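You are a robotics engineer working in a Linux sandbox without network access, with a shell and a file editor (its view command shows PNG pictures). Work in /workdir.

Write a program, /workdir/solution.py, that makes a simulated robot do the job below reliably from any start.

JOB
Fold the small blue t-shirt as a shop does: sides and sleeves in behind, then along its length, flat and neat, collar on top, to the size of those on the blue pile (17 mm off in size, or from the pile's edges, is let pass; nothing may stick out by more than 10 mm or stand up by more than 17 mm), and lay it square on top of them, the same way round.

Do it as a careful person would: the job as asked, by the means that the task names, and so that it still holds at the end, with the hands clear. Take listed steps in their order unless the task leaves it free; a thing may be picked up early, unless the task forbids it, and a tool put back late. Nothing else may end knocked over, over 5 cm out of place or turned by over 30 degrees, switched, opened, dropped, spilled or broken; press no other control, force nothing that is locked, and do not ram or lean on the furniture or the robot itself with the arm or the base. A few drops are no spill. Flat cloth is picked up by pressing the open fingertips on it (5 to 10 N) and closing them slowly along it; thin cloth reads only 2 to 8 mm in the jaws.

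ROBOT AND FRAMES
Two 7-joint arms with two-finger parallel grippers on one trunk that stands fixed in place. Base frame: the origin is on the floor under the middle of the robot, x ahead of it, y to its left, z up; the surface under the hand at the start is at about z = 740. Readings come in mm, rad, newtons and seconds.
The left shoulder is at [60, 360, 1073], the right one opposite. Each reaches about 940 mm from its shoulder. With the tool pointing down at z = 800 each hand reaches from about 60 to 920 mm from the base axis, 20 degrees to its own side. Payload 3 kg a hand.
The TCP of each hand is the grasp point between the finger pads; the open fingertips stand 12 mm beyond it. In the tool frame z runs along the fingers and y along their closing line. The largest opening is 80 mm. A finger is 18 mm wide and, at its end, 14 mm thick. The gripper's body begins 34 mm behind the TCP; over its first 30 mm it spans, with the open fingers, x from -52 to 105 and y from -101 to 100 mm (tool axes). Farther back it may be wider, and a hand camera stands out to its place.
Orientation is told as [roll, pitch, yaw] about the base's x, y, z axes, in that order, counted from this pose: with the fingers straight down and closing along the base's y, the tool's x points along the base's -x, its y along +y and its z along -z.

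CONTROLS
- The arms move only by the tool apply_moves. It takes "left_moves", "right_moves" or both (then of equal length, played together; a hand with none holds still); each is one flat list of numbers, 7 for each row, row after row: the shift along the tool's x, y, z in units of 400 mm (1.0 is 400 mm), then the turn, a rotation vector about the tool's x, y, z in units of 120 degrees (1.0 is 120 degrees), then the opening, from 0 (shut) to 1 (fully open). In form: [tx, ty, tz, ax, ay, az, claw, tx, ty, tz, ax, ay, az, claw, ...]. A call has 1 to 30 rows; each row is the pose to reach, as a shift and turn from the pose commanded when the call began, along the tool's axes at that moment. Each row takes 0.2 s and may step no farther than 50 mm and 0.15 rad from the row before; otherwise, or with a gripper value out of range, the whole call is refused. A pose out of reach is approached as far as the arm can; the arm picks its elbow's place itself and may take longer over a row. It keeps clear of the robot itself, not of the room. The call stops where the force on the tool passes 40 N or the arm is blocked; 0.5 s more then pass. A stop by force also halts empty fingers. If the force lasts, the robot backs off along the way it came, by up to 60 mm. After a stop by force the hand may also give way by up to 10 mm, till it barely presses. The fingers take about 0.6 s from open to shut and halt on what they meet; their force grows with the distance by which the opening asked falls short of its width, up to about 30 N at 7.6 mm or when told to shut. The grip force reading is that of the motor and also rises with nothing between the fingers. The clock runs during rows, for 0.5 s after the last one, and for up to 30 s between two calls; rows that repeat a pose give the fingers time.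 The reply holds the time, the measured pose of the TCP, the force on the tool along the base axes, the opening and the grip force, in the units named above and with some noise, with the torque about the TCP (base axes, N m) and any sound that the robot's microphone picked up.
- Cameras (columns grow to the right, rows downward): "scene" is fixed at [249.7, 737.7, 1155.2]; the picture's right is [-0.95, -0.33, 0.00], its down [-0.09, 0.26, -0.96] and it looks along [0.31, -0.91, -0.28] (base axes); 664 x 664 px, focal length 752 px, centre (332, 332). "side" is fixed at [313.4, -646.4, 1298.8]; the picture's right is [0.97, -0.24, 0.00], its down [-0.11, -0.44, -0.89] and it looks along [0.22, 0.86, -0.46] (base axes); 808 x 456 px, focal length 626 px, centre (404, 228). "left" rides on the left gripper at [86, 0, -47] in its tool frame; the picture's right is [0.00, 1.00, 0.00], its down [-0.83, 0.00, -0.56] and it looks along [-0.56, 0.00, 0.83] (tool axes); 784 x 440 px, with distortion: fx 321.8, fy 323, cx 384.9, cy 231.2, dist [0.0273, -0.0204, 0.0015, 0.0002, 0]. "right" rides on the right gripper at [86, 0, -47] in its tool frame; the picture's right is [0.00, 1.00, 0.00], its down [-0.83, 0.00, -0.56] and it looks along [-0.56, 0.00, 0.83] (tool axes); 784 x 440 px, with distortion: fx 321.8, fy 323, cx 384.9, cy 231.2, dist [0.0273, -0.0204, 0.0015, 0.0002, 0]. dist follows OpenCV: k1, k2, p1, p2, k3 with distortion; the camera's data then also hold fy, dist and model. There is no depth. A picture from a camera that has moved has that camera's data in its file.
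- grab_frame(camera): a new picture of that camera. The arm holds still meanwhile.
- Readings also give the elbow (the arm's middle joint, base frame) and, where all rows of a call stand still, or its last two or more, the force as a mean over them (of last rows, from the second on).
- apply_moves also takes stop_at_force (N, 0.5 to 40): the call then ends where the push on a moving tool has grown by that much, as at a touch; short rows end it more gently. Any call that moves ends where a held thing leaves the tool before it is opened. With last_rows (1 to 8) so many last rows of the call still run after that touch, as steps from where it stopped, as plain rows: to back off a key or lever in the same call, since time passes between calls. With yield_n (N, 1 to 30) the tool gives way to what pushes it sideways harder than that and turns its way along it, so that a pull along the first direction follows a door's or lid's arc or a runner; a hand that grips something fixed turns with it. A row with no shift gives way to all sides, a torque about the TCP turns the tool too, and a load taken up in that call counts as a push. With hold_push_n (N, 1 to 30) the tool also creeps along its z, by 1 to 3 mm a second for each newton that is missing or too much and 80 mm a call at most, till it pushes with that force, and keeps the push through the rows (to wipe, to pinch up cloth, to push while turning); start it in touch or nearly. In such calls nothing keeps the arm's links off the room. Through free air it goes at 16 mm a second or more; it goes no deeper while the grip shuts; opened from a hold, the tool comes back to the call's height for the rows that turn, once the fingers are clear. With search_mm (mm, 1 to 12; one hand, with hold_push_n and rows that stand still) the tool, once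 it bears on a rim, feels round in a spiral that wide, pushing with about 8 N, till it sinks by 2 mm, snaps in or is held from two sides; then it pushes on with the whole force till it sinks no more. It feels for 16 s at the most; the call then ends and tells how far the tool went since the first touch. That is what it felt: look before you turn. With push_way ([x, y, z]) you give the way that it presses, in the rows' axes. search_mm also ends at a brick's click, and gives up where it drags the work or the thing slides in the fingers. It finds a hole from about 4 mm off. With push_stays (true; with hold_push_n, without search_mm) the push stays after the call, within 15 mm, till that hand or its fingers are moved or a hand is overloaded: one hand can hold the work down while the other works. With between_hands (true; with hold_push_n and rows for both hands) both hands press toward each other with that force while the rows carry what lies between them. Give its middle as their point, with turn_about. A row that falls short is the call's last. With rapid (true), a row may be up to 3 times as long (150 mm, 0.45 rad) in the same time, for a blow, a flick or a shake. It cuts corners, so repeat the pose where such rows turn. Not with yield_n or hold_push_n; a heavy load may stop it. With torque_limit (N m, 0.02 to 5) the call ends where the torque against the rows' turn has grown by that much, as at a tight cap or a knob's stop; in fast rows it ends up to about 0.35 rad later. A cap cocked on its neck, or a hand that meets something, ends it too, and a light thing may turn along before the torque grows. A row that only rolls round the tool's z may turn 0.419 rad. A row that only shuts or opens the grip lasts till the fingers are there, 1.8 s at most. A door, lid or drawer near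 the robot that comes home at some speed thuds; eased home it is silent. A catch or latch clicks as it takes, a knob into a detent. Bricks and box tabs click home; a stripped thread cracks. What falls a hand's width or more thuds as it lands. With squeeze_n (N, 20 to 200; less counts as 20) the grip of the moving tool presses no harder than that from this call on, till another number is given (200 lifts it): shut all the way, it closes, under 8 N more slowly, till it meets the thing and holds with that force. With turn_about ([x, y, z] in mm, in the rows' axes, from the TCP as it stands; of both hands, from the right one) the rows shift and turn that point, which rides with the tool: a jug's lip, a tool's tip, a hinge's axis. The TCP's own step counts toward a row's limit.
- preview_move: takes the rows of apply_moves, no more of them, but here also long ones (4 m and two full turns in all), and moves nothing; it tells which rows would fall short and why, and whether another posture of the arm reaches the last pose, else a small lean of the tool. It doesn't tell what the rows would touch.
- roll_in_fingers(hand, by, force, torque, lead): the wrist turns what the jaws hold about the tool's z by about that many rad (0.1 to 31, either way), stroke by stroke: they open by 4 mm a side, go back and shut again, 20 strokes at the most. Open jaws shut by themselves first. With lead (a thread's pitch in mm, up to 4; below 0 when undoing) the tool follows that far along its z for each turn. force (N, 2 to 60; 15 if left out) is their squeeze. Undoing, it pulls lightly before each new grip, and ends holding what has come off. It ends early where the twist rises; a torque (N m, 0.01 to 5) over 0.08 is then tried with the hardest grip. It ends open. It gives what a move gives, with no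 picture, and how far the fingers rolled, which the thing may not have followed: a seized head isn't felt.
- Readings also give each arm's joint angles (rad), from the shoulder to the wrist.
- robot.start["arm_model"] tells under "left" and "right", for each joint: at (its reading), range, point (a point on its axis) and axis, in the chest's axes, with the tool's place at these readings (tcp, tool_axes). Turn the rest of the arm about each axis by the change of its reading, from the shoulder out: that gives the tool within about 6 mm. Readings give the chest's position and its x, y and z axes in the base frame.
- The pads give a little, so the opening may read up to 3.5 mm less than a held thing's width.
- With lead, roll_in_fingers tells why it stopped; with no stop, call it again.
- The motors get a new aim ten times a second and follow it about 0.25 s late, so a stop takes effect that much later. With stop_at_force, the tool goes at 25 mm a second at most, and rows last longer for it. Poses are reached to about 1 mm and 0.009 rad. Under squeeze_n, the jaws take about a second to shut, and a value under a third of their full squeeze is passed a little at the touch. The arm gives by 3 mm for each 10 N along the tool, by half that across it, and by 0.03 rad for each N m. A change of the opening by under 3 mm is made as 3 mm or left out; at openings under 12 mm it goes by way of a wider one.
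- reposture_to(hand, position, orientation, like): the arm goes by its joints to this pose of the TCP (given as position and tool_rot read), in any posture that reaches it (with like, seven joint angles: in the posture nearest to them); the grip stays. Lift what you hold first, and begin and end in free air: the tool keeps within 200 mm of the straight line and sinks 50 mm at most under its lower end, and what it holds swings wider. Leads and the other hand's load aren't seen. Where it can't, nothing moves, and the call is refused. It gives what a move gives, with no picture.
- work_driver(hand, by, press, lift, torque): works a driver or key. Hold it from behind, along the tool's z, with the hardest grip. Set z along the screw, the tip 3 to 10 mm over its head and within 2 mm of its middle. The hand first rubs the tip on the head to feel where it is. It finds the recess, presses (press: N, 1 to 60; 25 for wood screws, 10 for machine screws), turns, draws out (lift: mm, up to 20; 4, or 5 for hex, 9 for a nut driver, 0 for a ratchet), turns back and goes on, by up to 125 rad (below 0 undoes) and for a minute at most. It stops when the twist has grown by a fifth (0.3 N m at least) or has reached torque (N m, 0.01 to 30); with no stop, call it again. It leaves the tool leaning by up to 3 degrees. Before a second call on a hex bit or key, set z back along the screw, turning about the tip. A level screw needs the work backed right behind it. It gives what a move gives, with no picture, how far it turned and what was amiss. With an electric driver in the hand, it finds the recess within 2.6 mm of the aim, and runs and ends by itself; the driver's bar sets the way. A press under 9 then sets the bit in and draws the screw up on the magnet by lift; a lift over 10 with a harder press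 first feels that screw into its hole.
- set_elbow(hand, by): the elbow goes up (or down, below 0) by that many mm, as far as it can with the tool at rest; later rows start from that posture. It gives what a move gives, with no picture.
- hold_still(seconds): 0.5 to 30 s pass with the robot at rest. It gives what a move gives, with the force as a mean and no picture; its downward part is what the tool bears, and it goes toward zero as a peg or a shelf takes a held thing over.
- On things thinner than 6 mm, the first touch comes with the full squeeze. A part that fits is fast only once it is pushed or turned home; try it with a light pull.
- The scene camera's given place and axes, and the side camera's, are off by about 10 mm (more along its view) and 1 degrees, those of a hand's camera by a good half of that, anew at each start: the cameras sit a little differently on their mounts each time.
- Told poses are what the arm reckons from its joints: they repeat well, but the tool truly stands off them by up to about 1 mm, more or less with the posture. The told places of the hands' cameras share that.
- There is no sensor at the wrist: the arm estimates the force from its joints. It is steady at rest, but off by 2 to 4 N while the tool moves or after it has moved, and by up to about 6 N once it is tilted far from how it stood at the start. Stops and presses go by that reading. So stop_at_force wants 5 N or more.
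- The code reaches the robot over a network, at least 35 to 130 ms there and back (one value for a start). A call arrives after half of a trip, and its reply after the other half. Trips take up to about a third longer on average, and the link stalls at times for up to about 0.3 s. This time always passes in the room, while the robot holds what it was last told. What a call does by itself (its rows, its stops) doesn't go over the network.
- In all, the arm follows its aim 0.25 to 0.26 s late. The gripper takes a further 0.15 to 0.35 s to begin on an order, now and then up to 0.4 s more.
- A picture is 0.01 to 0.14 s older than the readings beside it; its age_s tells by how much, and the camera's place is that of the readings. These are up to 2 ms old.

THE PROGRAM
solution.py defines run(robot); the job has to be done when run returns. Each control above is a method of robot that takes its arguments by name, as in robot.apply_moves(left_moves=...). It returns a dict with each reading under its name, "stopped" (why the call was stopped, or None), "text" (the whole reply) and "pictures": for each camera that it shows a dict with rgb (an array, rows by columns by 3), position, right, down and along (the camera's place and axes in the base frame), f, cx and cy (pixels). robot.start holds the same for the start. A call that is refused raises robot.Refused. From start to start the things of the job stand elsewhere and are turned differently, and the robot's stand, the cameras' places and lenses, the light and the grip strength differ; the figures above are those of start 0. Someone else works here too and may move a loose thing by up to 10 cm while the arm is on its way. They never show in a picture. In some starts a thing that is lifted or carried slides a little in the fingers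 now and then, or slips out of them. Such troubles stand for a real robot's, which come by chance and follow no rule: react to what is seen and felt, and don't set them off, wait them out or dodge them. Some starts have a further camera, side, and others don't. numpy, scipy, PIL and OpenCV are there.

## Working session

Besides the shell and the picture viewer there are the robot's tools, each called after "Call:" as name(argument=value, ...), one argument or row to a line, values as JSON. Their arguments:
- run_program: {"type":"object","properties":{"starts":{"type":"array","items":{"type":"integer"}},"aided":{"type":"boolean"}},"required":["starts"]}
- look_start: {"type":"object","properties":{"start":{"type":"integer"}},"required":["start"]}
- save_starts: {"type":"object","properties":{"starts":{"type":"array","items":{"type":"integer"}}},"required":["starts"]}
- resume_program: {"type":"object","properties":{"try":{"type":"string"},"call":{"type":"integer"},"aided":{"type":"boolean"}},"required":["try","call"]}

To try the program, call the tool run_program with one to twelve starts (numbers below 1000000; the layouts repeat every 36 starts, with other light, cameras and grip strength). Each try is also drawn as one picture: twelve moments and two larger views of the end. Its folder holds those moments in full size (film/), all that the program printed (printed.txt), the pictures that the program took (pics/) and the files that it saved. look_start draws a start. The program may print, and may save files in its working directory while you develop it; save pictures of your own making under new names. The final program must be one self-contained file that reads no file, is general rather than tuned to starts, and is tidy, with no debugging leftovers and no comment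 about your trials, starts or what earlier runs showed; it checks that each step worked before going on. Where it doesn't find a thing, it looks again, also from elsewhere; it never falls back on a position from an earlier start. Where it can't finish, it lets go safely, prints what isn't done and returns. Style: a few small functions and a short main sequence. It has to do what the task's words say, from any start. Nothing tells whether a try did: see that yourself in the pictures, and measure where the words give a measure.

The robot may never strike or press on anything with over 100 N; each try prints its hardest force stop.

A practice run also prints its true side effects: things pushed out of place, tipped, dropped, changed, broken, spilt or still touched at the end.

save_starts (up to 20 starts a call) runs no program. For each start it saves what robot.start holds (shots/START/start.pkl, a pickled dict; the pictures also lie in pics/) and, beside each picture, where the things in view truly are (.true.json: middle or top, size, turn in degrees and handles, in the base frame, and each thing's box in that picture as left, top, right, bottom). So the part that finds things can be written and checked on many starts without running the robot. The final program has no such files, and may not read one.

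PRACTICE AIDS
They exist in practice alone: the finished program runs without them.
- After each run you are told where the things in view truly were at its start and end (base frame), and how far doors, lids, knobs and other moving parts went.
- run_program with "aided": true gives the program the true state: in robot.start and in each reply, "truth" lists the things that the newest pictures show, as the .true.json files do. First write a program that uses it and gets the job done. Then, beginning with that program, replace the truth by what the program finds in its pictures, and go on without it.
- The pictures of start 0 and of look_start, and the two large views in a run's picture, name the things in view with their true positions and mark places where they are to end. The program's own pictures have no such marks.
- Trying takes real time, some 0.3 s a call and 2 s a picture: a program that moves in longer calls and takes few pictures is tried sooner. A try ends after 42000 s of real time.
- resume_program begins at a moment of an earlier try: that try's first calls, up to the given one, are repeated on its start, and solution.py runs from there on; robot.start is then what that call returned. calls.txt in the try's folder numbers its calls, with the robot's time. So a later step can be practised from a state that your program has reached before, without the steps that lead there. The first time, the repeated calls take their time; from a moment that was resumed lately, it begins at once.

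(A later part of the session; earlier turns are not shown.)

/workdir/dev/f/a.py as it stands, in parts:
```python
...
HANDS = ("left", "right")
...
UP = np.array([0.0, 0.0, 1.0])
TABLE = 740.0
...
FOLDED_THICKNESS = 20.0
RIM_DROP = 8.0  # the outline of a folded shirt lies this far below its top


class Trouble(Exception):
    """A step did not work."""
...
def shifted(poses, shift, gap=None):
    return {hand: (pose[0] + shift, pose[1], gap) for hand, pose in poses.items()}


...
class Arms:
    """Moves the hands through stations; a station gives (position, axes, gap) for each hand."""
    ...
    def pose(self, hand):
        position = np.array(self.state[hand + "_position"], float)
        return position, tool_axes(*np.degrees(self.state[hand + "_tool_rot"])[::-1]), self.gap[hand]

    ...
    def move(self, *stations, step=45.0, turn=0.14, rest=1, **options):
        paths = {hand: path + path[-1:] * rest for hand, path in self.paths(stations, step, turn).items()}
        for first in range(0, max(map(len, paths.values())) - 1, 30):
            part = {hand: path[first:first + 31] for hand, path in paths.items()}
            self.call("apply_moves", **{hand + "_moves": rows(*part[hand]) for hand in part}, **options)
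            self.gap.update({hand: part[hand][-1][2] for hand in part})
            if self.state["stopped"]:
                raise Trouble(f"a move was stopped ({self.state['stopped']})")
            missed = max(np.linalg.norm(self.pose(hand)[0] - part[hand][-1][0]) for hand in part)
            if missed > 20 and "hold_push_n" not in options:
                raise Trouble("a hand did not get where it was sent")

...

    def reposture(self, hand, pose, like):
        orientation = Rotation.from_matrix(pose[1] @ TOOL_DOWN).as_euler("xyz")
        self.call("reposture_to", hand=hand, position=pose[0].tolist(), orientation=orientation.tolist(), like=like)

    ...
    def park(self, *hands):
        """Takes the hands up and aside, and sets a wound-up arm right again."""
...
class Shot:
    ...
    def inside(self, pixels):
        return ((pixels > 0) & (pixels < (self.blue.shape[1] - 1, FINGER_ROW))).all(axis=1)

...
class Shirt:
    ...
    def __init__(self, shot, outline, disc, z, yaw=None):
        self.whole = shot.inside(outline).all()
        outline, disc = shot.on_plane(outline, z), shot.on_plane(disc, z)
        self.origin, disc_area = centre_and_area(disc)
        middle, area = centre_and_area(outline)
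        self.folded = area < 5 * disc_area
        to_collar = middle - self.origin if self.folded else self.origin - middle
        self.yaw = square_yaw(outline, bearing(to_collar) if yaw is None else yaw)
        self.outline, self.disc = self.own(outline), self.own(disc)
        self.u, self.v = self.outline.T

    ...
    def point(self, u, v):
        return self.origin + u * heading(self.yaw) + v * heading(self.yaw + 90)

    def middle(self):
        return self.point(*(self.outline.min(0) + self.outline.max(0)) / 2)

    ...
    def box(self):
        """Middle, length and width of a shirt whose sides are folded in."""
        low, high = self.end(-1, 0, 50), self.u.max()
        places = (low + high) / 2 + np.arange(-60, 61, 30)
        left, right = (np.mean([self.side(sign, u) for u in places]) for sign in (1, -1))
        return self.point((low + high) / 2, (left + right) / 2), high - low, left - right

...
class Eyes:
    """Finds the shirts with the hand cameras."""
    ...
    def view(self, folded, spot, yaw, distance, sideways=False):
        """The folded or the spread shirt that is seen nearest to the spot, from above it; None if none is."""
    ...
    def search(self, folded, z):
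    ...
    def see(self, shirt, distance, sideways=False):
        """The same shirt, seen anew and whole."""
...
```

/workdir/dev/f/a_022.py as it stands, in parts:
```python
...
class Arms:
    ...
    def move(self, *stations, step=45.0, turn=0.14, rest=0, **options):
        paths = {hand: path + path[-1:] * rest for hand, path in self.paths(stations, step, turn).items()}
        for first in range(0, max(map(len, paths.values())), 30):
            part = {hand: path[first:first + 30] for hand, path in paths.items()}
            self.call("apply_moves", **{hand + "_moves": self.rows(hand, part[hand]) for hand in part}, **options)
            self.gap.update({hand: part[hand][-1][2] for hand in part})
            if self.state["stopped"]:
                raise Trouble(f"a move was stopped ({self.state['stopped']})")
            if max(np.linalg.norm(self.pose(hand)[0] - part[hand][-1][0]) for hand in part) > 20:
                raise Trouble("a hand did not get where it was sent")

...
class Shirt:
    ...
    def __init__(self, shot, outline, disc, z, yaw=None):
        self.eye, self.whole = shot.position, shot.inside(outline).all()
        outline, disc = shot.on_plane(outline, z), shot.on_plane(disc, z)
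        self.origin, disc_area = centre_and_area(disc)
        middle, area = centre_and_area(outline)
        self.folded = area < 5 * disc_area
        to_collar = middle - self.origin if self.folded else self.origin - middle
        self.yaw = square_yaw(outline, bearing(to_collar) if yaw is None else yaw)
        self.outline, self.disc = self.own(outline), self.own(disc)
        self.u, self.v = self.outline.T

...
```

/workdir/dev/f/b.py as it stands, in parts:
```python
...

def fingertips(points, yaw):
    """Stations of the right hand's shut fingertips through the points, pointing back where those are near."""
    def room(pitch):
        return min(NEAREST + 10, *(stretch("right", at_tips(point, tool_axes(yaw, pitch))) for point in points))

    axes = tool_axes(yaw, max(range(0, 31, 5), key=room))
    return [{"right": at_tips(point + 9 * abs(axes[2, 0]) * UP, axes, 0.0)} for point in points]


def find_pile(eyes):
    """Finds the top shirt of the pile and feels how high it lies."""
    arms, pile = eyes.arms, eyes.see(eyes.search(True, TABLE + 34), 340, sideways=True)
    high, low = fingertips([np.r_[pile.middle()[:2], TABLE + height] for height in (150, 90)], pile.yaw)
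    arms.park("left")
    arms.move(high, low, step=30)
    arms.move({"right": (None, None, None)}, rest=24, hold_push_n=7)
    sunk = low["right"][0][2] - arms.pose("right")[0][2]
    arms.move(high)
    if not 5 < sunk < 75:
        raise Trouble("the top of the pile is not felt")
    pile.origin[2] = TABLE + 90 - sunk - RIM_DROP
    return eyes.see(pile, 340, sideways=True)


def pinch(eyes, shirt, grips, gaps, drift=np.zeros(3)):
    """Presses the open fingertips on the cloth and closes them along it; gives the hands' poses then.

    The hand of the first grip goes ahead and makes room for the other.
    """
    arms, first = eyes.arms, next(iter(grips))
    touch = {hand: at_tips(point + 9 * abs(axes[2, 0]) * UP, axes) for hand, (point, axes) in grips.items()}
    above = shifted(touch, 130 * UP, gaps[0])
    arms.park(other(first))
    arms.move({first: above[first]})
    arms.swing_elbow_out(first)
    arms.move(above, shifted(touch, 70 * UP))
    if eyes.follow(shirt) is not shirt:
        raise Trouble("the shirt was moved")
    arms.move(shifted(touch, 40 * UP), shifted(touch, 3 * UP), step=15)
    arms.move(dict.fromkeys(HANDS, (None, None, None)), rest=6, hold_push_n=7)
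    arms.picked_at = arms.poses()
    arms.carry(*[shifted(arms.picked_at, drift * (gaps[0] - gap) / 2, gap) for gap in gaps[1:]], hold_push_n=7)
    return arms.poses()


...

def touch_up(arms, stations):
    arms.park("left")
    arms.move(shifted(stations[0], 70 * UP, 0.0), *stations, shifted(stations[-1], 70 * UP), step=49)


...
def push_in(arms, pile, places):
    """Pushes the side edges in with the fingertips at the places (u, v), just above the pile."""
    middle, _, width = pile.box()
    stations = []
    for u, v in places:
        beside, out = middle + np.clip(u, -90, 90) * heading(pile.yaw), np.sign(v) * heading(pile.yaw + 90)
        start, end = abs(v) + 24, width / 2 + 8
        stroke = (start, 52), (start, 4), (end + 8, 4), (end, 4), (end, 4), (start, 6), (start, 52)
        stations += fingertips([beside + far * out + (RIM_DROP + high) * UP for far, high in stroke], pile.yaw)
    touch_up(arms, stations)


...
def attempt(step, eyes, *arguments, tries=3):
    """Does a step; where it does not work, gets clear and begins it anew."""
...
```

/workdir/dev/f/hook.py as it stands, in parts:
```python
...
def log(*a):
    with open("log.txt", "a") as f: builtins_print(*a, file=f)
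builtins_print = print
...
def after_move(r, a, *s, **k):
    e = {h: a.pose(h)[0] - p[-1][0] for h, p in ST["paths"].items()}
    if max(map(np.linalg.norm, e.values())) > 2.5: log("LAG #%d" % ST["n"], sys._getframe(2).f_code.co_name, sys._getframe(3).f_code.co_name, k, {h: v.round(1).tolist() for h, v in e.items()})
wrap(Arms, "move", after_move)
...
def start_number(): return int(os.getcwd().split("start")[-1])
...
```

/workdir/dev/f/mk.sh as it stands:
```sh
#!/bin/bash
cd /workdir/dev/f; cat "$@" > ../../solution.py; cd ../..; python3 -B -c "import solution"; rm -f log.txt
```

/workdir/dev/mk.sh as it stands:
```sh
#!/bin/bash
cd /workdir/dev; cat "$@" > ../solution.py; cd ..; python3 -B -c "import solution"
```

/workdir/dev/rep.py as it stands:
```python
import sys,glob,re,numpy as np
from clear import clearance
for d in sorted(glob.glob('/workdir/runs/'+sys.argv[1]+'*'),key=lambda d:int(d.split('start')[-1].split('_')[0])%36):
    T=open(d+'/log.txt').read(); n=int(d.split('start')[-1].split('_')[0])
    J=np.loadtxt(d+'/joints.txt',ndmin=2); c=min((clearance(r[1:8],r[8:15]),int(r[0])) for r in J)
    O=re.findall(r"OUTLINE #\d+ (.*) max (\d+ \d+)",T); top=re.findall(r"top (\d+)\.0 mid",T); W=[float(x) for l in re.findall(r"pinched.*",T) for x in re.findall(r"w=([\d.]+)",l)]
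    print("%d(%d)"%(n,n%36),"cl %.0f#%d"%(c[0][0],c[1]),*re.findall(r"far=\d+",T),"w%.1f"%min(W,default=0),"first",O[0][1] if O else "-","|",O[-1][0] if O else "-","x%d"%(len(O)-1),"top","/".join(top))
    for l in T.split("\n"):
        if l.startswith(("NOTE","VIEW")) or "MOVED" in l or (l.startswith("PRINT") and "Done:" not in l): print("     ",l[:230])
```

```bash
cd /workdir/dev/f; python3 - <<'E'
b=open('b.py').read()
old=b[b.index('def find_pile'):b.index('def pinch')]
new='''def find_pile(eyes):
    """Finds the top shirt of the pile and feels how high it lies."""
    arms, pile = eyes.arms, eyes.see(eyes.search(True, TABLE + 34), 340, sideways=True)
    high, low = fingertips([np.r_[pile.middle()[:2], TABLE + height] for height in (150, 80)], pile.yaw)
    arms.park("left")
    arms.move(high, low, step=30)
    level = TABLE + 80 - arms.feel_down("right")
    arms.move(high)
    if level < TABLE + 10:
        raise Trouble("the pile is not felt where it was seen")
    pile.origin[2] = level - 4  # its outline lies a little below its top
    return eyes.see(pile, 340, sideways=True)


'''
b=b.replace(old,new)
b=b.replace("stroke = (start, 52), (start, 4), (end + 8, 4), (end, 4), (end, 4), (start, 6), (start, 52)","stroke = (start, 60), (start, 12), (end + 8, 12), (end, 12), (end, 12), (start, 14), (start, 60)")
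b=b.replace("(RIM_DROP + high) * UP","high * UP")
b=b.replace('''    arms.park("left")
    arms.move(shifted(stations[0], 70 * UP, 0.0)''','''    arms.park(*HANDS)
    arms.move(shifted(stations[0], 70 * UP, 0.0)''')
open('b.py','w').write(b)
a=open('a.py').read()
a=a.replace("RIM_DROP = 8.0  # the outline of a folded shirt lies this far below its top\n","")
a=a.replace('''    def reposture(self''','''    def feel_down(self, hand):
        """Lets the hand creep down till it rests on something; gives how far it sank."""
        heights = [self.pose(hand)[0][2]]
        while len(heights) < 2 or heights[-2] - heights[-1] > 1.5:
            self.move({hand: (None, None, None)}, rest=6, hold_push_n=11)
            heights.append(self.pose(hand)[0][2])
        return heights[0] - heights[-1]

    def reposture(self''')
open('a.py','w').write(a)
h=open('hook.py').read()
h=h.replace("if max(map(np.linalg.norm, e.values())) > 2.5:","if max(map(np.linalg.norm, e.values())) > 5 or 'feel' in sys._getframe(2).f_code.co_name:")
open('hook.py','w').write(h)
E
./mk.sh a.py b.py hook.py
```

```text
(no output)
```

Call:
run_program(
  starts=[648,649,651,652,654,655,656,660,662,664,665,666],
  aided=true,
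)

```text
start 648: the program ran to its end; ended at 298 s after 149 calls; force stops 0; side effects: none; picture: runs/024_start648/film.png
truly, at the start (base frame, mm): small blue t-shirt middle [561.0, 7.0, 742.0], its own corners (two of the hem, then the upper outer ends) [[288.0, 90.0, 742.0], [395.0, -225.0, 742.0], [751.0, -195.0, 743.0], [588.0, 283.0, 743.0]], the middle of its top edge [753.0, 72.0, 742.0], 100% lying open; price card middle [682.0, -420.0, 769.0], turned -90.0 degrees; card holder middle [684.0, -420.0, 760.0], turned -90.0 degrees; folded blue t-shirt middle [422.0, -412.0, 771.0], turned -66.0 degrees; folded blue t-shirt middle [430.0, -406.0, 750.0], turned -69.0 degrees
truly, at the end (base frame, mm): small blue t-shirt middle [411.0, -420.0, 794.0], its own corners (two of the hem, then the upper outer ends) [[495.0, -362.0, 786.0], [507.0, -411.0, 794.0], [424.0, -354.0, 798.0], [451.0, -440.0, 789.0]], the middle of its top edge [516.0, -376.0, 783.0], 27% lying open; price card middle [682.0, -420.0, 769.0], turned -90.0 degrees; card holder middle [684.0, -420.0, 760.0], turned -90.0 degrees; folded blue t-shirt middle [423.0, -413.0, 771.0], turned -66.0 degrees; folded blue t-shirt middle [430.0, -406.0, 750.0], turned -69.0 degrees
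Done: the shirt lies folded on the pile.

start 649: the program ran to its end; ended at 303 s after 151 calls; force stops 0; side effects: none; picture: runs/024_start649/film.png
truly, at the start (base frame, mm): small blue t-shirt middle [524.0, 143.0, 742.0], its own corners (two of the hem, then the upper outer ends) [[298.0, 317.0, 742.0], [287.0, -16.0, 742.0], [630.0, -113.0, 743.0], [647.0, 391.0, 743.0]], the middle of its top edge [727.0, 136.0, 742.0], 100% lying open; price card middle [682.0, -320.0, 769.0], turned -90.0 degrees; card holder middle [684.0, -320.0, 760.0], turned -90.0 degrees; folded blue t-shirt middle [473.0, -349.0, 771.0], turned -120.0 degrees; folded blue t-shirt middle [482.0, -346.0, 750.0], turned -122.0 degrees
truly, at the end (base frame, mm): small blue t-shirt middle [464.0, -348.0, 793.0], its own corners (two of the hem, then the upper outer ends) [[551.0, -385.0, 786.0], [518.0, -434.0, 788.0], [517.0, -338.0, 795.0], [504.0, -401.0, 789.0]], the middle of its top edge [559.0, -411.0, 783.0], 29% lying open; price card middle [682.0, -320.0, 769.0], turned -90.0 degrees; folded blue t-shirt middle [467.0, -354.0, 771.0], turned -122.0 degrees; card holder middle [684.0, -320.0, 760.0], turned -90.0 degrees; folded blue t-shirt middle [476.0, -351.0, 750.0], turned -125.0 degrees
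Done: the shirt lies folded on the pile.

start 651: the program ran to its end; ended at 283 s after 143 calls; force stops 0; side effects: none; picture: runs/024_start651/film.png
truly, at the start (base frame, mm): small blue t-shirt middle [521.0, 35.0, 742.0], its own corners (two of the hem, then the upper outer ends) [[293.0, 206.0, 742.0], [286.0, -127.0, 742.0], [631.0, -220.0, 743.0], [641.0, 285.0, 743.0]], the middle of its top edge [724.0, 31.0, 742.0], 100% lying open; price card middle [682.0, -370.0, 769.0], turned -90.0 degrees; card holder middle [684.0, -370.0, 760.0], turned -90.0 degrees; folded blue t-shirt middle [412.0, -348.0, 771.0], turned -110.0 degrees; folded blue t-shirt middle [421.0, -345.0, 750.0], turned -112.0 degrees
truly, at the end (base frame, mm): small blue t-shirt middle [402.0, -341.0, 794.0], its own corners (two of the hem, then the upper outer ends) [[491.0, -372.0, 792.0], [476.0, -395.0, 791.0], [459.0, -298.0, 798.0], [444.0, -362.0, 787.0]], the middle of its top edge [511.0, -380.0, 783.0], 27% lying open; price card middle [682.0, -370.0, 769.0], turned -90.0 degrees; card holder middle [684.0, -370.0, 760.0], turned -90.0 degrees; folded blue t-shirt middle [412.0, -348.0, 771.0], turned -110.0 degrees; folded blue t-shirt middle [421.0, -345.0, 750.0], turned -112.0 degrees
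Done: the shirt lies folded on the pile.

start 652: the program ran to its end; ended at 285 s after 146 calls; force stops 0; side effects: none; picture: runs/024_start652/film.png
truly, at the start (base frame, mm): small blue t-shirt middle [560.0, 6.0, 742.0], its own corners (two of the hem, then the upper outer ends) [[312.0, 146.0, 742.0], [348.0, -185.0, 742.0], [702.0, -232.0, 743.0], [645.0, 269.0, 743.0]], the middle of its top edge [762.0, 28.0, 742.0], 100% lying open; price card middle [682.0, -420.0, 769.0], turned -90.0 degrees; folded blue t-shirt middle [496.0, -421.0, 771.0], turned -82.0 degrees; card holder middle [684.0, -420.0, 760.0], turned -90.0 degrees; folded blue t-shirt middle [508.0, -411.0, 750.0], turned -85.0 degrees
truly, at the end (base frame, mm): small blue t-shirt middle [486.0, -422.0, 794.0], its own corners (two of the hem, then the upper outer ends) [[565.0, -400.0, 797.0], [589.0, -437.0, 787.0], [520.0, -370.0, 800.0], [521.0, -408.0, 788.0]], the middle of its top edge [598.0, -409.0, 783.0], 27% lying open; price card middle [682.0, -420.0, 769.0], turned -90.0 degrees; folded blue t-shirt middle [497.0, -421.0, 771.0], turned -82.0 degrees; card holder middle [684.0, -420.0, 760.0], turned -90.0 degrees
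Done: the shirt lies folded on the pile.

start 654: the program ran to its end; ended at 270 s after 144 calls; force stops 0; side effects: none; picture: runs/024_start654/film.png
truly, at the start (base frame, mm): small blue t-shirt middle [515.0, -31.0, 742.0], its own corners (two of the hem, then the upper outer ends) [[276.0, 125.0, 742.0], [291.0, -207.0, 742.0], [641.0, -277.0, 743.0], [618.0, 227.0, 743.0]], the middle of its top edge [718.0, -21.0, 742.0], 100% lying open; price card middle [682.0, -420.0, 769.0], turned -90.0 degrees; card holder middle [684.0, -420.0, 760.0], turned -90.0 degrees; folded blue t-shirt middle [386.0, -425.0, 771.0], turned -87.0 degrees; folded blue t-shirt middle [397.0, -419.0, 750.0], turned -89.0 degrees
truly, at the end (base frame, mm): small blue t-shirt middle [372.0, -425.0, 793.0], its own corners (two of the hem, then the upper outer ends) [[472.0, -393.0, 786.0], [474.0, -474.0, 788.0], [413.0, -372.0, 799.0], [416.0, -444.0, 787.0]], the middle of its top edge [483.0, -409.0, 783.0], 27% lying open; price card middle [682.0, -420.0, 769.0], turned -90.0 degrees; card holder middle [684.0, -420.0, 760.0], turned -90.0 degrees; folded blue t-shirt middle [385.0, -425.0, 771.0], turned -87.0 degrees; folded blue t-shirt middle [397.0, -419.0, 750.0], turned -89.0 degrees
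Done: the shirt lies folded on the pile.

start 655: the program ran to its end; ended at 127 s after 80 calls; force stops 3, the hardest at 53 N; side effects: none; picture: runs/024_start655/film.png
truly, at the start (base frame, mm): small blue t-shirt middle [539.0, 54.0, 742.0], its own corners (two of the hem, then the upper outer ends) [[285.0, 184.0, 742.0], [335.0, -145.0, 742.0], [690.0, -178.0, 743.0], [615.0, 321.0, 743.0]], the middle of its top edge [740.0, 85.0, 742.0], 100% lying open; price card middle [682.0, -420.0, 769.0], turned -90.0 degrees; card holder middle [684.0, -420.0, 760.0], turned -90.0 degrees; folded blue t-shirt middle [390.0, -429.0, 771.0], turned -93.0 degrees; folded blue t-shirt middle [400.0, -429.0, 750.0], turned -96.0 degrees
truly, at the end (base frame, mm): small blue t-shirt middle [539.0, 54.0, 742.0], its own corners (two of the hem, then the upper outer ends) [[285.0, 184.0, 742.0], [335.0, -145.0, 742.0], [690.0, -178.0, 743.0], [615.0, 321.0, 743.0]], the middle of its top edge [740.0, 85.0, 742.0], 100% lying open; price card middle [682.0, -420.0, 769.0], turned -90.0 degrees; card holder middle [684.0, -420.0, 760.0], turned -90.0 degrees; folded blue t-shirt middle [391.0, -430.0, 771.0], turned -93.0 degrees; folded blue t-shirt middle [401.0, -430.0, 750.0], turned -96.0 degrees
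find_pile: a move was stopped (stopped in row 7 (right hand): the force on the tool passed its limit at 40 N (the readings are from after the stop); the commanded pose is now the measured one)
find_pile: a move was stopped (stopped in row 2 (right hand): the force on the tool passed its limit at 53 N (the readings are from after the stop); the commanded pose is now the measured one)
find_pile: a move was stopped (stopped in row 4 (right hand): the force on the tool passed its limit at 49 N (the readings are from after the stop); the commanded pose is now the measured one)
Not done: the shirt does not lie neatly folded on the pile, as a move was stopped (stopped in row 4 (right hand): the force on the tool passed its limit at 49 N (the readings are from after the stop); the commanded pose is now the measured one).

start 656: the program ran to its end; ended at 314 s after 149 calls; force stops 0; side effects: none; picture: runs/024_start656/film.png
truly, at the start (base frame, mm): small blue t-shirt middle [525.0, 53.0, 742.0], its own corners (two of the hem, then the upper outer ends) [[292.0, 218.0, 742.0], [295.0, -115.0, 742.0], [642.0, -198.0, 743.0], [638.0, 307.0, 743.0]], the middle of its top edge [728.0, 55.0, 742.0], 100% lying open; folded blue t-shirt middle [472.0, -475.0, 771.0], turned -75.0 degrees; folded blue t-shirt middle [482.0, -463.0, 750.0], turned -77.0 degrees; price card middle [682.0, -420.0, 769.0], turned -90.0 degrees; card holder middle [684.0, -420.0, 760.0], turned -90.0 degrees
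truly, at the end (base frame, mm): small blue t-shirt middle [459.0, -476.0, 793.0], its own corners (two of the hem, then the upper outer ends) [[538.0, -390.0, 787.0], [554.0, -482.0, 791.0], [506.0, -419.0, 801.0], [509.0, -466.0, 793.0]], the middle of its top edge [567.0, -443.0, 783.0], 27% lying open; price card middle [682.0, -420.0, 769.0], turned -90.0 degrees; folded blue t-shirt middle [472.0, -475.0, 771.0], turned -75.0 degrees; card holder middle [684.0, -420.0, 760.0], turned -90.0 degrees; folded blue t-shirt middle [482.0, -463.0, 750.0], turned -77.0 degrees
Done: the shirt lies folded on the pile.

start 660: the program ran to its end; ended at 344 s after 166 calls; force stops 1, the hardest at 40 N; side effects: none; picture: runs/024_start660/film.png
truly, at the start (base frame, mm): small blue t-shirt middle [519.0, 111.0, 742.0], its own corners (two of the hem, then the upper outer ends) [[264.0, 239.0, 742.0], [317.0, -90.0, 742.0], [672.0, -120.0, 742.0], [592.0, 378.0, 743.0]], the middle of its top edge [719.0, 143.0, 742.0], 100% lying open; folded blue t-shirt middle [473.0, -371.0, 771.0], turned -99.0 degrees; price card middle [682.0, -320.0, 769.0], turned -90.0 degrees; folded blue t-shirt middle [483.0, -374.0, 750.0], turned -102.0 degrees; card holder middle [684.0, -320.0, 760.0], turned -90.0 degrees
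truly, at the end (base frame, mm): small blue t-shirt middle [463.0, -368.0, 792.0], its own corners (two of the hem, then the upper outer ends) [[564.0, -367.0, 788.0], [543.0, -399.0, 793.0], [512.0, -325.0, 797.0], [492.0, -399.0, 791.0]], the middle of its top edge [576.0, -389.0, 783.0], 28% lying open; folded blue t-shirt middle [473.0, -370.0, 771.0], turned -99.0 degrees; price card middle [682.0, -320.0, 769.0], turned -90.0 degrees; folded blue t-shirt middle [483.0, -373.0, 750.0], turned -102.0 degrees; card holder middle [684.0, -320.0, 760.0], turned -90.0 degrees
find_pile: a move was stopped (stopped in row 7 (right hand): the force on the tool passed its limit at 40 N (the readings are from after the stop); the commanded pose is now the measured one)
Done: the shirt lies folded on the pile.

start 662: the program ran to its end; ended at 272 s after 147 calls; force stops 0; side effects: none; picture: runs/024_start662/film.png
truly, at the start (base frame, mm): small blue t-shirt middle [577.0, -82.0, 742.0], its own corners (two of the hem, then the upper outer ends) [[338.0, 72.0, 742.0], [354.0, -260.0, 742.0], [704.0, -329.0, 743.0], [679.0, 175.0, 743.0]], the middle of its top edge [780.0, -72.0, 742.0], 100% lying open; folded blue t-shirt middle [497.0, -461.0, 771.0], turned -107.0 degrees; folded blue t-shirt middle [507.0, -460.0, 750.0], turned -109.0 degrees; price card middle [732.0, -470.0, 769.0], turned -90.0 degrees; card holder middle [734.0, -470.0, 760.0], turned -90.0 degrees
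truly, at the end (base frame, mm): small blue t-shirt middle [478.0, -455.0, 793.0], its own corners (two of the hem, then the upper outer ends) [[551.0, -457.0, 783.0], [545.0, -503.0, 787.0], [535.0, -425.0, 799.0], [517.0, -488.0, 791.0]], the middle of its top edge [584.0, -486.0, 783.0], 28% lying open; folded blue t-shirt middle [494.0, -466.0, 771.0], turned -109.0 degrees; price card middle [732.0, -470.0, 769.0], turned -90.0 degrees; folded blue t-shirt middle [504.0, -463.0, 750.0], turned -111.0 degrees; card holder middle [734.0, -470.0, 760.0], turned -90.0 degrees
Done: the shirt lies folded on the pile.

start 664: the program ran to its end; ended at 283 s after 155 calls; force stops 0; side effects: none; picture: runs/024_start664/film.png
truly, at the start (base frame, mm): small blue t-shirt middle [490.0, -21.0, 742.0], its own corners (two of the hem, then the upper outer ends) [[243.0, 120.0, 742.0], [277.0, -211.0, 742.0], [630.0, -261.0, 743.0], [578.0, 241.0, 742.0]], the middle of its top edge [692.0, -1.0, 742.0], 100% lying open; folded blue t-shirt middle [491.0, -398.0, 771.0], turned -61.0 degrees; folded blue t-shirt middle [497.0, -393.0, 750.0], turned -64.0 degrees; price card middle [682.0, -420.0, 769.0], turned -90.0 degrees; card holder middle [684.0, -420.0, 760.0], turned -90.0 degrees
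truly, at the end (base frame, mm): small blue t-shirt middle [481.0, -403.0, 794.0], its own corners (two of the hem, then the upper outer ends) [[552.0, -331.0, 786.0], [581.0, -393.0, 785.0], [499.0, -341.0, 795.0], [502.0, -372.0, 793.0]], the middle of its top edge [581.0, -346.0, 783.0], 29% lying open; price card middle [682.0, -420.0, 769.0], turned -90.0 degrees; folded blue t-shirt middle [490.0, -398.0, 771.0], turned -61.0 degrees; card holder middle [684.0, -420.0, 760.0], turned -90.0 degrees; folded blue t-shirt middle [497.0, -393.0, 750.0], turned -64.0 degrees
Done: the shirt lies folded on the pile.

start 665: the program ran to its end; ended at 289 s after 144 calls; force stops 0; side effects: none; picture: runs/024_start665/film.png
truly, at the start (base frame, mm): small blue t-shirt middle [537.0, 48.0, 742.0], its own corners (two of the hem, then the upper outer ends) [[275.0, 160.0, 742.0], [347.0, -165.0, 742.0], [703.0, -174.0, 743.0], [595.0, 319.0, 743.0]], the middle of its top edge [735.0, 91.0, 742.0], 100% lying open; price card middle [682.0, -420.0, 769.0], turned -90.0 degrees; card holder middle [684.0, -420.0, 760.0], turned -90.0 degrees; folded blue t-shirt middle [424.0, -377.0, 771.0], turned -68.0 degrees; folded blue t-shirt middle [432.0, -370.0, 750.0], turned -71.0 degrees
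truly, at the end (base frame, mm): small blue t-shirt middle [409.0, -383.0, 792.0], its own corners (two of the hem, then the upper outer ends) [[491.0, -334.0, 791.0], [517.0, -375.0, 787.0], [419.0, -314.0, 795.0], [457.0, -381.0, 789.0]], the middle of its top edge [514.0, -339.0, 783.0], 28% lying open; price card middle [682.0, -420.0, 769.0], turned -90.0 degrees; card holder middle [684.0, -420.0, 760.0], turned -90.0 degrees; folded blue t-shirt middle [424.0, -377.0, 771.0], turned -68.0 degrees; folded blue t-shirt middle [432.0, -370.0, 750.0], turned -71.0 degrees
Done: the shirt lies folded on the pile.

start 666: the program ran to its end; ended at 306 s after 152 calls; force stops 0; side effects: none; picture: runs/024_start666/film.png
truly, at the start (base frame, mm): small blue t-shirt middle [556.0, 42.0, 742.0], its own corners (two of the hem, then the upper outer ends) [[300.0, 167.0, 742.0], [356.0, -161.0, 742.0], [712.0, -187.0, 743.0], [627.0, 310.0, 743.0]], the middle of its top edge [756.0, 76.0, 742.0], 100% lying open; folded blue t-shirt middle [458.0, -327.0, 771.0], turned -105.0 degrees; folded blue t-shirt middle [467.0, -326.0, 750.0], turned -108.0 degrees; price card middle [682.0, -370.0, 769.0], turned -90.0 degrees; card holder middle [684.0, -370.0, 760.0], turned -90.0 degrees
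truly, at the end (base frame, mm): small blue t-shirt middle [445.0, -326.0, 793.0], its own corners (two of the hem, then the upper outer ends) [[534.0, -338.0, 787.0], [514.0, -402.0, 791.0], [498.0, -313.0, 804.0], [490.0, -361.0, 794.0]], the middle of its top edge [556.0, -353.0, 783.0], 28% lying open; price card middle [682.0, -370.0, 769.0], turned -90.0 degrees; card holder middle [684.0, -370.0, 760.0], turned -90.0 degrees; folded blue t-shirt middle [453.0, -333.0, 771.0], turned -107.0 degrees; folded blue t-shirt middle [463.0, -331.0, 750.0], turned -110.0 degrees
Done: the shirt lies folded on the pile.
```

```bash
cd /workdir/dev; python3 rep.py 024 2>&1 | grep -v "VIEW" | cut -c1-160; grep -h PILEZ ../runs/024*/log.txt | tr '\n' ' '; echo; for s in 655 660 649; do echo == $s; grep "feel" ../runs/024_start$s/log.txt | cut -c1-110 | head -12; done; grep -h -B1 -A1 PUSHED ../runs/024_start{649,662,666}/log.txt | cut -c1-140
```

```text
648(0) cl 46#119 far=235 w3.6 first 91 100 | L 89 86 87 91 84 R 89 92 95 95 95 near -118 far 112 x2 top 29/29/29
649(1) cl 41#110 far=236 w3.2 first 101 104 | L 92 91 90 85 87 R 91 95 99 99 96 near -121 far 121 x2 top 26/28/31
651(3) cl 53#110 far=236 w3.5 first 91 89 | L 90 90 90 91 89 R 83 84 85 88 88 near -116 far 116 x1 top 29/29
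652(4) cl 46#109 far=236 w3.6 first 95 99 | L 93 88 94 95 92 R 91 92 96 96 92 near -115 far 114 x2 top 32/32/32
654(6) cl 57#118 far=235 w3.5 first 94 94 | L 88 89 93 93 95 R 87 89 91 94 91 near -118 far 111 x1 top 28/28
655(7) cl 62#17 w0.0 first - | - x-1 top 
      NOTE #49 apply_moves ['stopped in row 7 (right hand): the force on the tool passed its limit at 40 N (the readings are from after the stop); the commanded
      PRINT find_pile: a move was stopped (stopped in row 7 (right hand): the force on the tool passed its limit at 40 N (the readings are from after the stop);
      NOTE #64 apply_moves ['stopped in row 2 (right hand): the force on the tool passed its limit at 53 N (the readings are from after the stop); the commanded
      PRINT find_pile: a move was stopped (stopped in row 2 (right hand): the force on the tool passed its limit at 53 N (the readings are from after the stop);
      NOTE #77 apply_moves ['stopped in row 4 (right hand): the force on the tool passed its limit at 49 N (the readings are from after the stop); the commanded
      PRINT find_pile: a move was stopped (stopped in row 4 (right hand): the force on the tool passed its limit at 49 N (the readings are from after the stop);
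      PRINT Not done: the shirt does not lie neatly folded on the pile, as a move was stopped (stopped in row 4 (right hand): the force on the tool passed its l
656(8) cl 49#111 far=236 w3.1 first 100 99 | L 88 88 92 93 92 R 82 88 94 95 91 near -120 far 113 x2 top 29/33/33
660(12) cl 36#129 far=236 w4.1 first 94 98 | L 93 91 92 91 89 R 88 92 94 94 92 near -116 far 116 x2 top 27/27/27
      NOTE #55 apply_moves ['stopped in row 7 (right hand): the force on the tool passed its limit at 40 N (the readings are from after the stop); the commanded
      PRINT find_pile: a move was stopped (stopped in row 7 (right hand): the force on the tool passed its limit at 40 N (the readings are from after the stop);
662(14) cl 97#66 far=176 w3.7 first 103 91 | L 90 90 90 90 86 R 88 94 97 97 97 near -125 far 107 x2 top 28/28/28
664(16) cl 71#125 far=234 w3.7 first 93 100 | L 92 89 90 93 89 R 91 92 96 96 93 near -115 far 115 x2 top 31/31/31
665(17) cl 42#112 far=236 w3.3 first 92 94 | L 92 89 91 92 90 R 89 88 91 95 94 near -120 far 109 x1 top 28/28
666(18) cl 44#111 far=236 w3.9 first 103 99 | L 88 89 89 85 89 R 91 94 98 98 99 near -122 far 114 x2 top 29/30/31
PILEZ 771.7 PILEZ 772.2 PILEZ 772.2 PILEZ 772.1 PILEZ 773.1 PILEZ 772.0 PILEZ 772.3 PILEZ 772.3 PILEZ 772.7 PILEZ 772.1 PILEZ 773.1 
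== 655
LAG #47 feel_down find_pile {'rest': 6, 'hold_push_n': 11} {'right': [0.0, 0.1, -20.6]}
LAG #48 feel_down find_pile {'rest': 6, 'hold_push_n': 11} {'right': [-0.4, -0.2, -18.1]}
LAG #60 feel_down find_pile {'rest': 6, 'hold_push_n': 11} {'right': [0.1, -0.3, -16.3]}
LAG #61 feel_down find_pile {'rest': 6, 'hold_push_n': 11} {'right': [0.3, -0.1, -12.5]}
LAG #62 feel_down find_pile {'rest': 6, 'hold_push_n': 11} {'right': [-0.9, 0.1, -11.7]}
LAG #63 feel_down find_pile {'rest': 6, 'hold_push_n': 11} {'right': [0.3, 0.1, -3.7]}
LAG #75 feel_down find_pile {'rest': 6, 'hold_push_n': 11} {'right': [0.7, 0.1, -17.6]}
LAG #76 feel_down find_pile {'rest': 6, 'hold_push_n': 11} {'right': [-0.4, 0.1, -13.6]}
== 660
LAG #53 feel_down find_pile {'rest': 6, 'hold_push_n': 11} {'right': [0.2, -0.1, -12.8]}
LAG #54 feel_down find_pile {'rest': 6, 'hold_push_n': 11} {'right': [0.1, 0.2, -13.5]}
LAG #66 feel_down find_pile {'rest': 6, 'hold_push_n': 11} {'right': [0.3, -0.2, -23.4]}
LAG #67 feel_down find_pile {'rest': 6, 'hold_push_n': 11} {'right': [-0.3, 0.0, -14.7]}
LAG #68 feel_down find_pile {'rest': 6, 'hold_push_n': 11} {'right': [-0.4, 0.2, -5.1]}
LAG #69 feel_down find_pile {'rest': 6, 'hold_push_n': 11} {'right': [-0.1, 0.0, -0.5]}
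== 649
LAG #47 feel_down find_pile {'rest': 6, 'hold_push_n': 11} {'right': [0.3, 0.1, -17.3]}
LAG #48 feel_down find_pile {'rest': 6, 'hold_push_n': 11} {'right': [-0.7, -0.6, -19.4]}
LAG #49 feel_down find_pile {'rest': 6, 'hold_push_n': 11} {'right': [0.0, -0.1, -7.1]}
LAG #50 feel_down find_pile {'rest': 6, 'hold_push_n': 11} {'right': [0.0, 0.0, 0.0]}
ONPILE  own 86,18 86,-48 33,40 55,-20 box -109,-92 92,-98 94,107 -103,89 top 26.0 mid 10.0
PUSHED #130 [[13, -102], [43, -103], [73, -104], [14, 99], [44, 101], [74, 101]]
SEE #133 o=[ 440. -330.  792.] yaw=-34.0 u=[-78 158] v=[-104 95] L [86. 89. 91. 91. 95.] R [100. 101. 102. 103. 101.]
--
ONPILE  own 85,7 81,-58 33,30 52,-30 box -115,-94 92,-102 93,93 -101,86 top 28.0 mid 10.0
PUSHED #136 [[-50, -100], [-20, -103], [10, -108], [41, -110], [72, -110]]
SEE #139 o=[ 441. -328.  792.] yaw=-32.8 u=[-79 158] v=[-100 92] L [86. 88. 89. 88. 91.] R [96. 97. 99. 97. 92.]
--
ONPILE  own 52,26 61,-21 28,51 30,-15 box -116,-81 86,-90 83,103 -111,91 top 28.0 mid 11.0
PUSHED #129 [[-5, 100], [32, 103], [62, 102]]
SEE #132 o=[ 451. -447.  792.] yaw=-17.6 u=[-77 153] v=[-95 93] L [88. 89. 91. 92. 90.] R [88. 91. 94. 95. 93.]
--
ONPILE  own 80,19 80,-56 37,31 44,-16 box -104,-91 95,-89 91,106 -107,89 top 29.0 mid 10.0
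PUSHED #131 [[-10, -99], [62, -98], [-1, 100], [29, 103], [60, 103]]
SEE #134 o=[ 417. -315.  793.] yaw=-16.7 u=[-78 156] v=[-103 91] L [83. 86. 88. 87. 91.] R [ 99. 100. 102. 102. 102.]
--
ONPILE  own 77,9 74,-63 36,23 41,-26 box -118,-88 89,-99 94,90 -106,86 top 30.0 mid 11.0
PUSHED #137 [[-53, -99], [-23, -102], [8, -102], [38, -103], [69, -105]]
SEE #140 o=[ 417. -313.  793.] yaw=-16.6 u=[-79 155] v=[-100 90] L [82. 86. 87. 85. 88.] R [96. 96. 99. 98. 98.]
```

```bash
cd /workdir/dev/f; python3 - <<'E'
b=open('b.py').read()
old=b[b.index('def find_pile'):b.index('def pinch')]
new='''def find_pile(eyes):
    """Finds the top shirt of the pile; two views of its print give its height."""
    above = eyes.see(eyes.search(True, TABLE + 38), 340, sideways=True)
    ahead = eyes.view(True, above.point(230, 0), above.yaw, 340, sideways=True)
    if ahead is None:
        raise Trouble("the pile is not to be seen from its far end")
    first, second = ((pile.origin - pile.eye) / (pile.origin - pile.eye)[2] for pile in (ahead, above))
    rise = (above.origin - ahead.origin) @ (first - second) / np.sum((first - second) ** 2)
    miss = np.linalg.norm(above.origin - ahead.origin - rise * (first - second))
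    if miss > 6 or not TABLE < above.origin[2] + rise < TABLE + 100:
        raise Trouble("the two views of the pile do not agree")
    above.origin = above.origin + (rise - 4) * UP  # the outline lies a little below the print
    return eyes.see(above, 340, sideways=True)


'''
b=b.replace(old,new)
f=b[b.index('def fingertips'):b.index('def find_pile')]
b=b.replace(f,'').replace('def touch_up',f+'def touch_up')
b=b.replace("stroke = (start, 60), (start, 12), (end + 8, 12), (end, 12), (end, 12), (start, 14), (start, 60)","stroke = (start, 60), (start, 13), (end + 8, 13), (end, 13), (end, 13), (start, 15), (start, 60)")
open('b.py','w').write(b)
a=open('a.py').read()
a=a.replace(a[a.index('    def feel_down'):a.index('    def reposture(self')],'')
a=a.replace('''        self.whole = shot.inside(outline).all()
''','''        self.eye, self.whole = shot.position, shot.inside(outline).all()
''')
a=a.replace('''            missed = max(np.linalg.norm(self.pose(hand)[0] - part[hand][-1][0]) for hand in part)
            if missed > 20 and "hold_push_n" not in options:
''','''            if max(np.linalg.norm(self.pose(hand)[0] - part[hand][-1][0]) for hand in part) > 20:
''')
open('a.py','w').write(a)
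E
cat > t_pile.py <<'E'


def run(robot):
    eyes = Eyes(Arms(robot)); log("start", start_number())
    shirt = attempt(find_shirt, eyes)
    for _ in range(2): pile = attempt(find_pile, eyes)
    builtins_print("Z %.1f shirt %.1f box %.1f %.1f" % (pile.origin[2], shirt.origin[2], *pile.box()[1:]))
E
./mk.sh a.py b.py hook.py t_pile.py
```

```text
(no output)
```

Call:
run_program(
  starts=[576,583,584,585,594,654,655,662],
  aided=true,
)

```text
start 576: the program ran to its end; ended at 84 s after 62 calls; force stops 0; side effects: none; picture: runs/025_start576/film.png
truly, at the start (base frame, mm): small blue t-shirt middle [561.0, 7.0, 742.0], its own corners (two of the hem, then the upper outer ends) [[288.0, 90.0, 742.0], [395.0, -225.0, 742.0], [751.0, -195.0, 743.0], [588.0, 283.0, 743.0]], the middle of its top edge [753.0, 73.0, 742.0], 100% lying open; folded blue t-shirt middle [423.0, -412.0, 771.0], turned -66.0 degrees; folded blue t-shirt middle [430.0, -405.0, 750.0], turned -69.0 degrees; price card middle [682.0, -420.0, 769.0], turned -90.0 degrees; card holder middle [684.0, -420.0, 760.0], turned -90.0 degrees
truly, at the end (base frame, mm): small blue t-shirt middle [561.0, 7.0, 742.0], its own corners (two of the hem, then the upper outer ends) [[288.0, 90.0, 742.0], [395.0, -225.0, 742.0], [751.0, -195.0, 743.0], [588.0, 283.0, 743.0]], the middle of its top edge [753.0, 73.0, 742.0], 100% lying open; folded blue t-shirt middle [423.0, -412.0, 771.0], turned -66.0 degrees; folded blue t-shirt middle [430.0, -405.0, 750.0], turned -69.0 degrees; price card middle [682.0, -420.0, 769.0], turned -90.0 degrees; card holder middle [684.0, -420.0, 760.0], turned -90.0 degrees
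Z 765.0 shirt 745.6 box 221.6 179.9

start 583: the program ran to its end; ended at 85 s after 62 calls; force stops 0; side effects: none; picture: runs/025_start583/film.png
truly, at the start (base frame, mm): small blue t-shirt middle [539.0, 54.0, 742.0], its own corners (two of the hem, then the upper outer ends) [[285.0, 184.0, 742.0], [335.0, -145.0, 742.0], [690.0, -178.0, 743.0], [615.0, 321.0, 743.0]], the middle of its top edge [740.0, 84.0, 742.0], 100% lying open; price card middle [682.0, -420.0, 769.0], turned -90.0 degrees; card holder middle [684.0, -420.0, 760.0], turned -90.0 degrees; folded blue t-shirt middle [390.0, -429.0, 771.0], turned -93.0 degrees; folded blue t-shirt middle [400.0, -429.0, 750.0], turned -96.0 degrees
truly, at the end (base frame, mm): small blue t-shirt middle [539.0, 54.0, 742.0], its own corners (two of the hem, then the upper outer ends) [[285.0, 184.0, 742.0], [335.0, -145.0, 742.0], [690.0, -178.0, 743.0], [615.0, 321.0, 743.0]], the middle of its top edge [740.0, 84.0, 742.0], 100% lying open; folded blue t-shirt middle [390.0, -429.0, 771.0], turned -93.0 degrees; folded blue t-shirt middle [400.0, -429.0, 750.0], turned -96.0 degrees; price card middle [682.0, -420.0, 769.0], turned -90.0 degrees; card holder middle [684.0, -420.0, 760.0], turned -90.0 degrees
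Z 764.5 shirt 745.4 box 221.6 179.4

start 584: the program ran to its end; ended at 86 s after 62 calls; force stops 0; side effects: none; picture: runs/025_start584/film.png
truly, at the start (base frame, mm): small blue t-shirt middle [525.0, 53.0, 742.0], its own corners (two of the hem, then the upper outer ends) [[292.0, 218.0, 742.0], [295.0, -115.0, 742.0], [642.0, -198.0, 743.0], [638.0, 306.0, 743.0]], the middle of its top edge [728.0, 55.0, 742.0], 100% lying open; price card middle [682.0, -420.0, 769.0], turned -90.0 degrees; card holder middle [684.0, -420.0, 760.0], turned -90.0 degrees; folded blue t-shirt middle [472.0, -475.0, 771.0], turned -75.0 degrees; folded blue t-shirt middle [482.0, -463.0, 750.0], turned -77.0 degrees
truly, at the end (base frame, mm): small blue t-shirt middle [525.0, 53.0, 742.0], its own corners (two of the hem, then the upper outer ends) [[292.0, 218.0, 742.0], [295.0, -115.0, 742.0], [642.0, -198.0, 743.0], [638.0, 306.0, 743.0]], the middle of its top edge [728.0, 55.0, 742.0], 100% lying open; folded blue t-shirt middle [472.0, -475.0, 771.0], turned -75.0 degrees; folded blue t-shirt middle [482.0, -463.0, 750.0], turned -77.0 degrees; price card middle [682.0, -420.0, 769.0], turned -90.0 degrees; card holder middle [684.0, -420.0, 760.0], turned -90.0 degrees
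Z 774.0 shirt 745.9 box 218.8 176.9

start 585: the program ran to its end; ended at 77 s after 58 calls; force stops 0; side effects: none; picture: runs/025_start585/film.png
truly, at the start (base frame, mm): small blue t-shirt middle [593.0, -65.0, 742.0], its own corners (two of the hem, then the upper outer ends) [[338.0, 62.0, 742.0], [391.0, -266.0, 742.0], [745.0, -295.0, 742.0], [666.0, 202.0, 742.0]], the middle of its top edge [793.0, -33.0, 742.0], 100% lying open; folded blue t-shirt middle [494.0, -485.0, 771.0], turned -80.0 degrees; folded blue t-shirt middle [505.0, -473.0, 750.0], turned -83.0 degrees; price card middle [732.0, -470.0, 769.0], turned -90.0 degrees; card holder middle [734.0, -470.0, 760.0], turned -90.0 degrees
truly, at the end (base frame, mm): small blue t-shirt middle [593.0, -65.0, 742.0], its own corners (two of the hem, then the upper outer ends) [[338.0, 62.0, 742.0], [391.0, -266.0, 742.0], [745.0, -295.0, 742.0], [666.0, 202.0, 742.0]], the middle of its top edge [793.0, -33.0, 742.0], 100% lying open; folded blue t-shirt middle [494.0, -485.0, 771.0], turned -80.0 degrees; folded blue t-shirt middle [505.0, -473.0, 750.0], turned -83.0 degrees; price card middle [732.0, -470.0, 769.0], turned -90.0 degrees; card holder middle [734.0, -470.0, 760.0], turned -90.0 degrees
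Z 772.8 shirt 746.4 box 220.0 177.9

start 594: the program ran to its end; ended at 80 s after 62 calls; force stops 0; side effects: none; picture: runs/025_start594/film.png
truly, at the start (base frame, mm): small blue t-shirt middle [556.0, 42.0, 742.0], its own corners (two of the hem, then the upper outer ends) [[300.0, 167.0, 742.0], [356.0, -161.0, 742.0], [712.0, -187.0, 743.0], [627.0, 310.0, 743.0]], the middle of its top edge [756.0, 77.0, 742.0], 100% lying open; folded blue t-shirt middle [458.0, -326.0, 771.0], turned -105.0 degrees; folded blue t-shirt middle [468.0, -326.0, 750.0], turned -108.0 degrees; price card middle [682.0, -370.0, 769.0], turned -90.0 degrees; card holder middle [684.0, -370.0, 760.0], turned -90.0 degrees
truly, at the end (base frame, mm): small blue t-shirt middle [556.0, 42.0, 742.0], its own corners (two of the hem, then the upper outer ends) [[300.0, 167.0, 742.0], [356.0, -161.0, 742.0], [712.0, -187.0, 743.0], [627.0, 310.0, 743.0]], the middle of its top edge [756.0, 77.0, 742.0], 100% lying open; folded blue t-shirt middle [458.0, -326.0, 771.0], turned -105.0 degrees; folded blue t-shirt middle [468.0, -326.0, 750.0], turned -108.0 degrees; price card middle [682.0, -370.0, 769.0], turned -90.0 degrees; card holder middle [684.0, -370.0, 760.0], turned -90.0 degrees
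Z 772.9 shirt 746.3 box 218.2 176.0

start 654: the program ran to its end; ended at 86 s after 64 calls; force stops 0; side effects: none; picture: runs/025_start654/film.png
truly, at the start (base frame, mm): small blue t-shirt middle [515.0, -31.0, 742.0], its own corners (two of the hem, then the upper outer ends) [[276.0, 125.0, 742.0], [291.0, -207.0, 742.0], [641.0, -277.0, 743.0], [618.0, 227.0, 743.0]], the middle of its top edge [718.0, -21.0, 742.0], 100% lying open; price card middle [682.0, -420.0, 769.0], turned -90.0 degrees; card holder middle [684.0, -420.0, 760.0], turned -90.0 degrees; folded blue t-shirt middle [386.0, -425.0, 771.0], turned -87.0 degrees; folded blue t-shirt middle [397.0, -419.0, 750.0], turned -89.0 degrees
truly, at the end (base frame, mm): small blue t-shirt middle [515.0, -31.0, 742.0], its own corners (two of the hem, then the upper outer ends) [[276.0, 125.0, 742.0], [291.0, -207.0, 742.0], [641.0, -277.0, 743.0], [618.0, 227.0, 743.0]], the middle of its top edge [718.0, -21.0, 742.0], 100% lying open; folded blue t-shirt middle [386.0, -425.0, 771.0], turned -87.0 degrees; folded blue t-shirt middle [397.0, -419.0, 750.0], turned -89.0 degrees; price card middle [682.0, -420.0, 769.0], turned -90.0 degrees; card holder middle [684.0, -420.0, 760.0], turned -90.0 degrees
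Z 772.6 shirt 745.0 box 218.2 176.5

start 655: the program ran to its end; ended at 84 s after 62 calls; force stops 0; side effects: none; picture: runs/025_start655/film.png
truly, at the start (base frame, mm): small blue t-shirt middle [539.0, 54.0, 742.0], its own corners (two of the hem, then the upper outer ends) [[285.0, 184.0, 742.0], [335.0, -145.0, 742.0], [690.0, -178.0, 743.0], [615.0, 321.0, 743.0]], the middle of its top edge [740.0, 85.0, 742.0], 100% lying open; price card middle [682.0, -420.0, 769.0], turned -90.0 degrees; card holder middle [684.0, -420.0, 760.0], turned -90.0 degrees; folded blue t-shirt middle [390.0, -429.0, 771.0], turned -93.0 degrees; folded blue t-shirt middle [400.0, -429.0, 750.0], turned -96.0 degrees
truly, at the end (base frame, mm): small blue t-shirt middle [539.0, 54.0, 742.0], its own corners (two of the hem, then the upper outer ends) [[285.0, 184.0, 742.0], [335.0, -145.0, 742.0], [690.0, -178.0, 743.0], [615.0, 321.0, 743.0]], the middle of its top edge [740.0, 85.0, 742.0], 100% lying open; folded blue t-shirt middle [390.0, -429.0, 771.0], turned -93.0 degrees; folded blue t-shirt middle [400.0, -429.0, 750.0], turned -96.0 degrees; price card middle [682.0, -420.0, 769.0], turned -90.0 degrees; card holder middle [684.0, -420.0, 760.0], turned -90.0 degrees
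Z 773.4 shirt 746.9 box 216.6 176.0

start 662: the program ran to its end; ended at 81 s after 60 calls; force stops 0; side effects: none; picture: runs/025_start662/film.png
truly, at the start (base frame, mm): small blue t-shirt middle [577.0, -82.0, 742.0], its own corners (two of the hem, then the upper outer ends) [[338.0, 72.0, 742.0], [354.0, -260.0, 742.0], [704.0, -329.0, 743.0], [679.0, 175.0, 743.0]], the middle of its top edge [780.0, -72.0, 742.0], 100% lying open; folded blue t-shirt middle [497.0, -461.0, 771.0], turned -107.0 degrees; folded blue t-shirt middle [507.0, -460.0, 750.0], turned -109.0 degrees; price card middle [732.0, -470.0, 769.0], turned -90.0 degrees; card holder middle [734.0, -470.0, 760.0], turned -90.0 degrees
truly, at the end (base frame, mm): small blue t-shirt middle [577.0, -82.0, 742.0], its own corners (two of the hem, then the upper outer ends) [[338.0, 72.0, 742.0], [354.0, -260.0, 742.0], [704.0, -329.0, 743.0], [679.0, 175.0, 743.0]], the middle of its top edge [780.0, -72.0, 742.0], 100% lying open; folded blue t-shirt middle [497.0, -461.0, 771.0], turned -107.0 degrees; folded blue t-shirt middle [507.0, -460.0, 750.0], turned -109.0 degrees; price card middle [732.0, -470.0, 769.0], turned -90.0 degrees; card holder middle [734.0, -470.0, 760.0], turned -90.0 degrees
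Z 772.9 shirt 747.3 box 219.4 177.2
```

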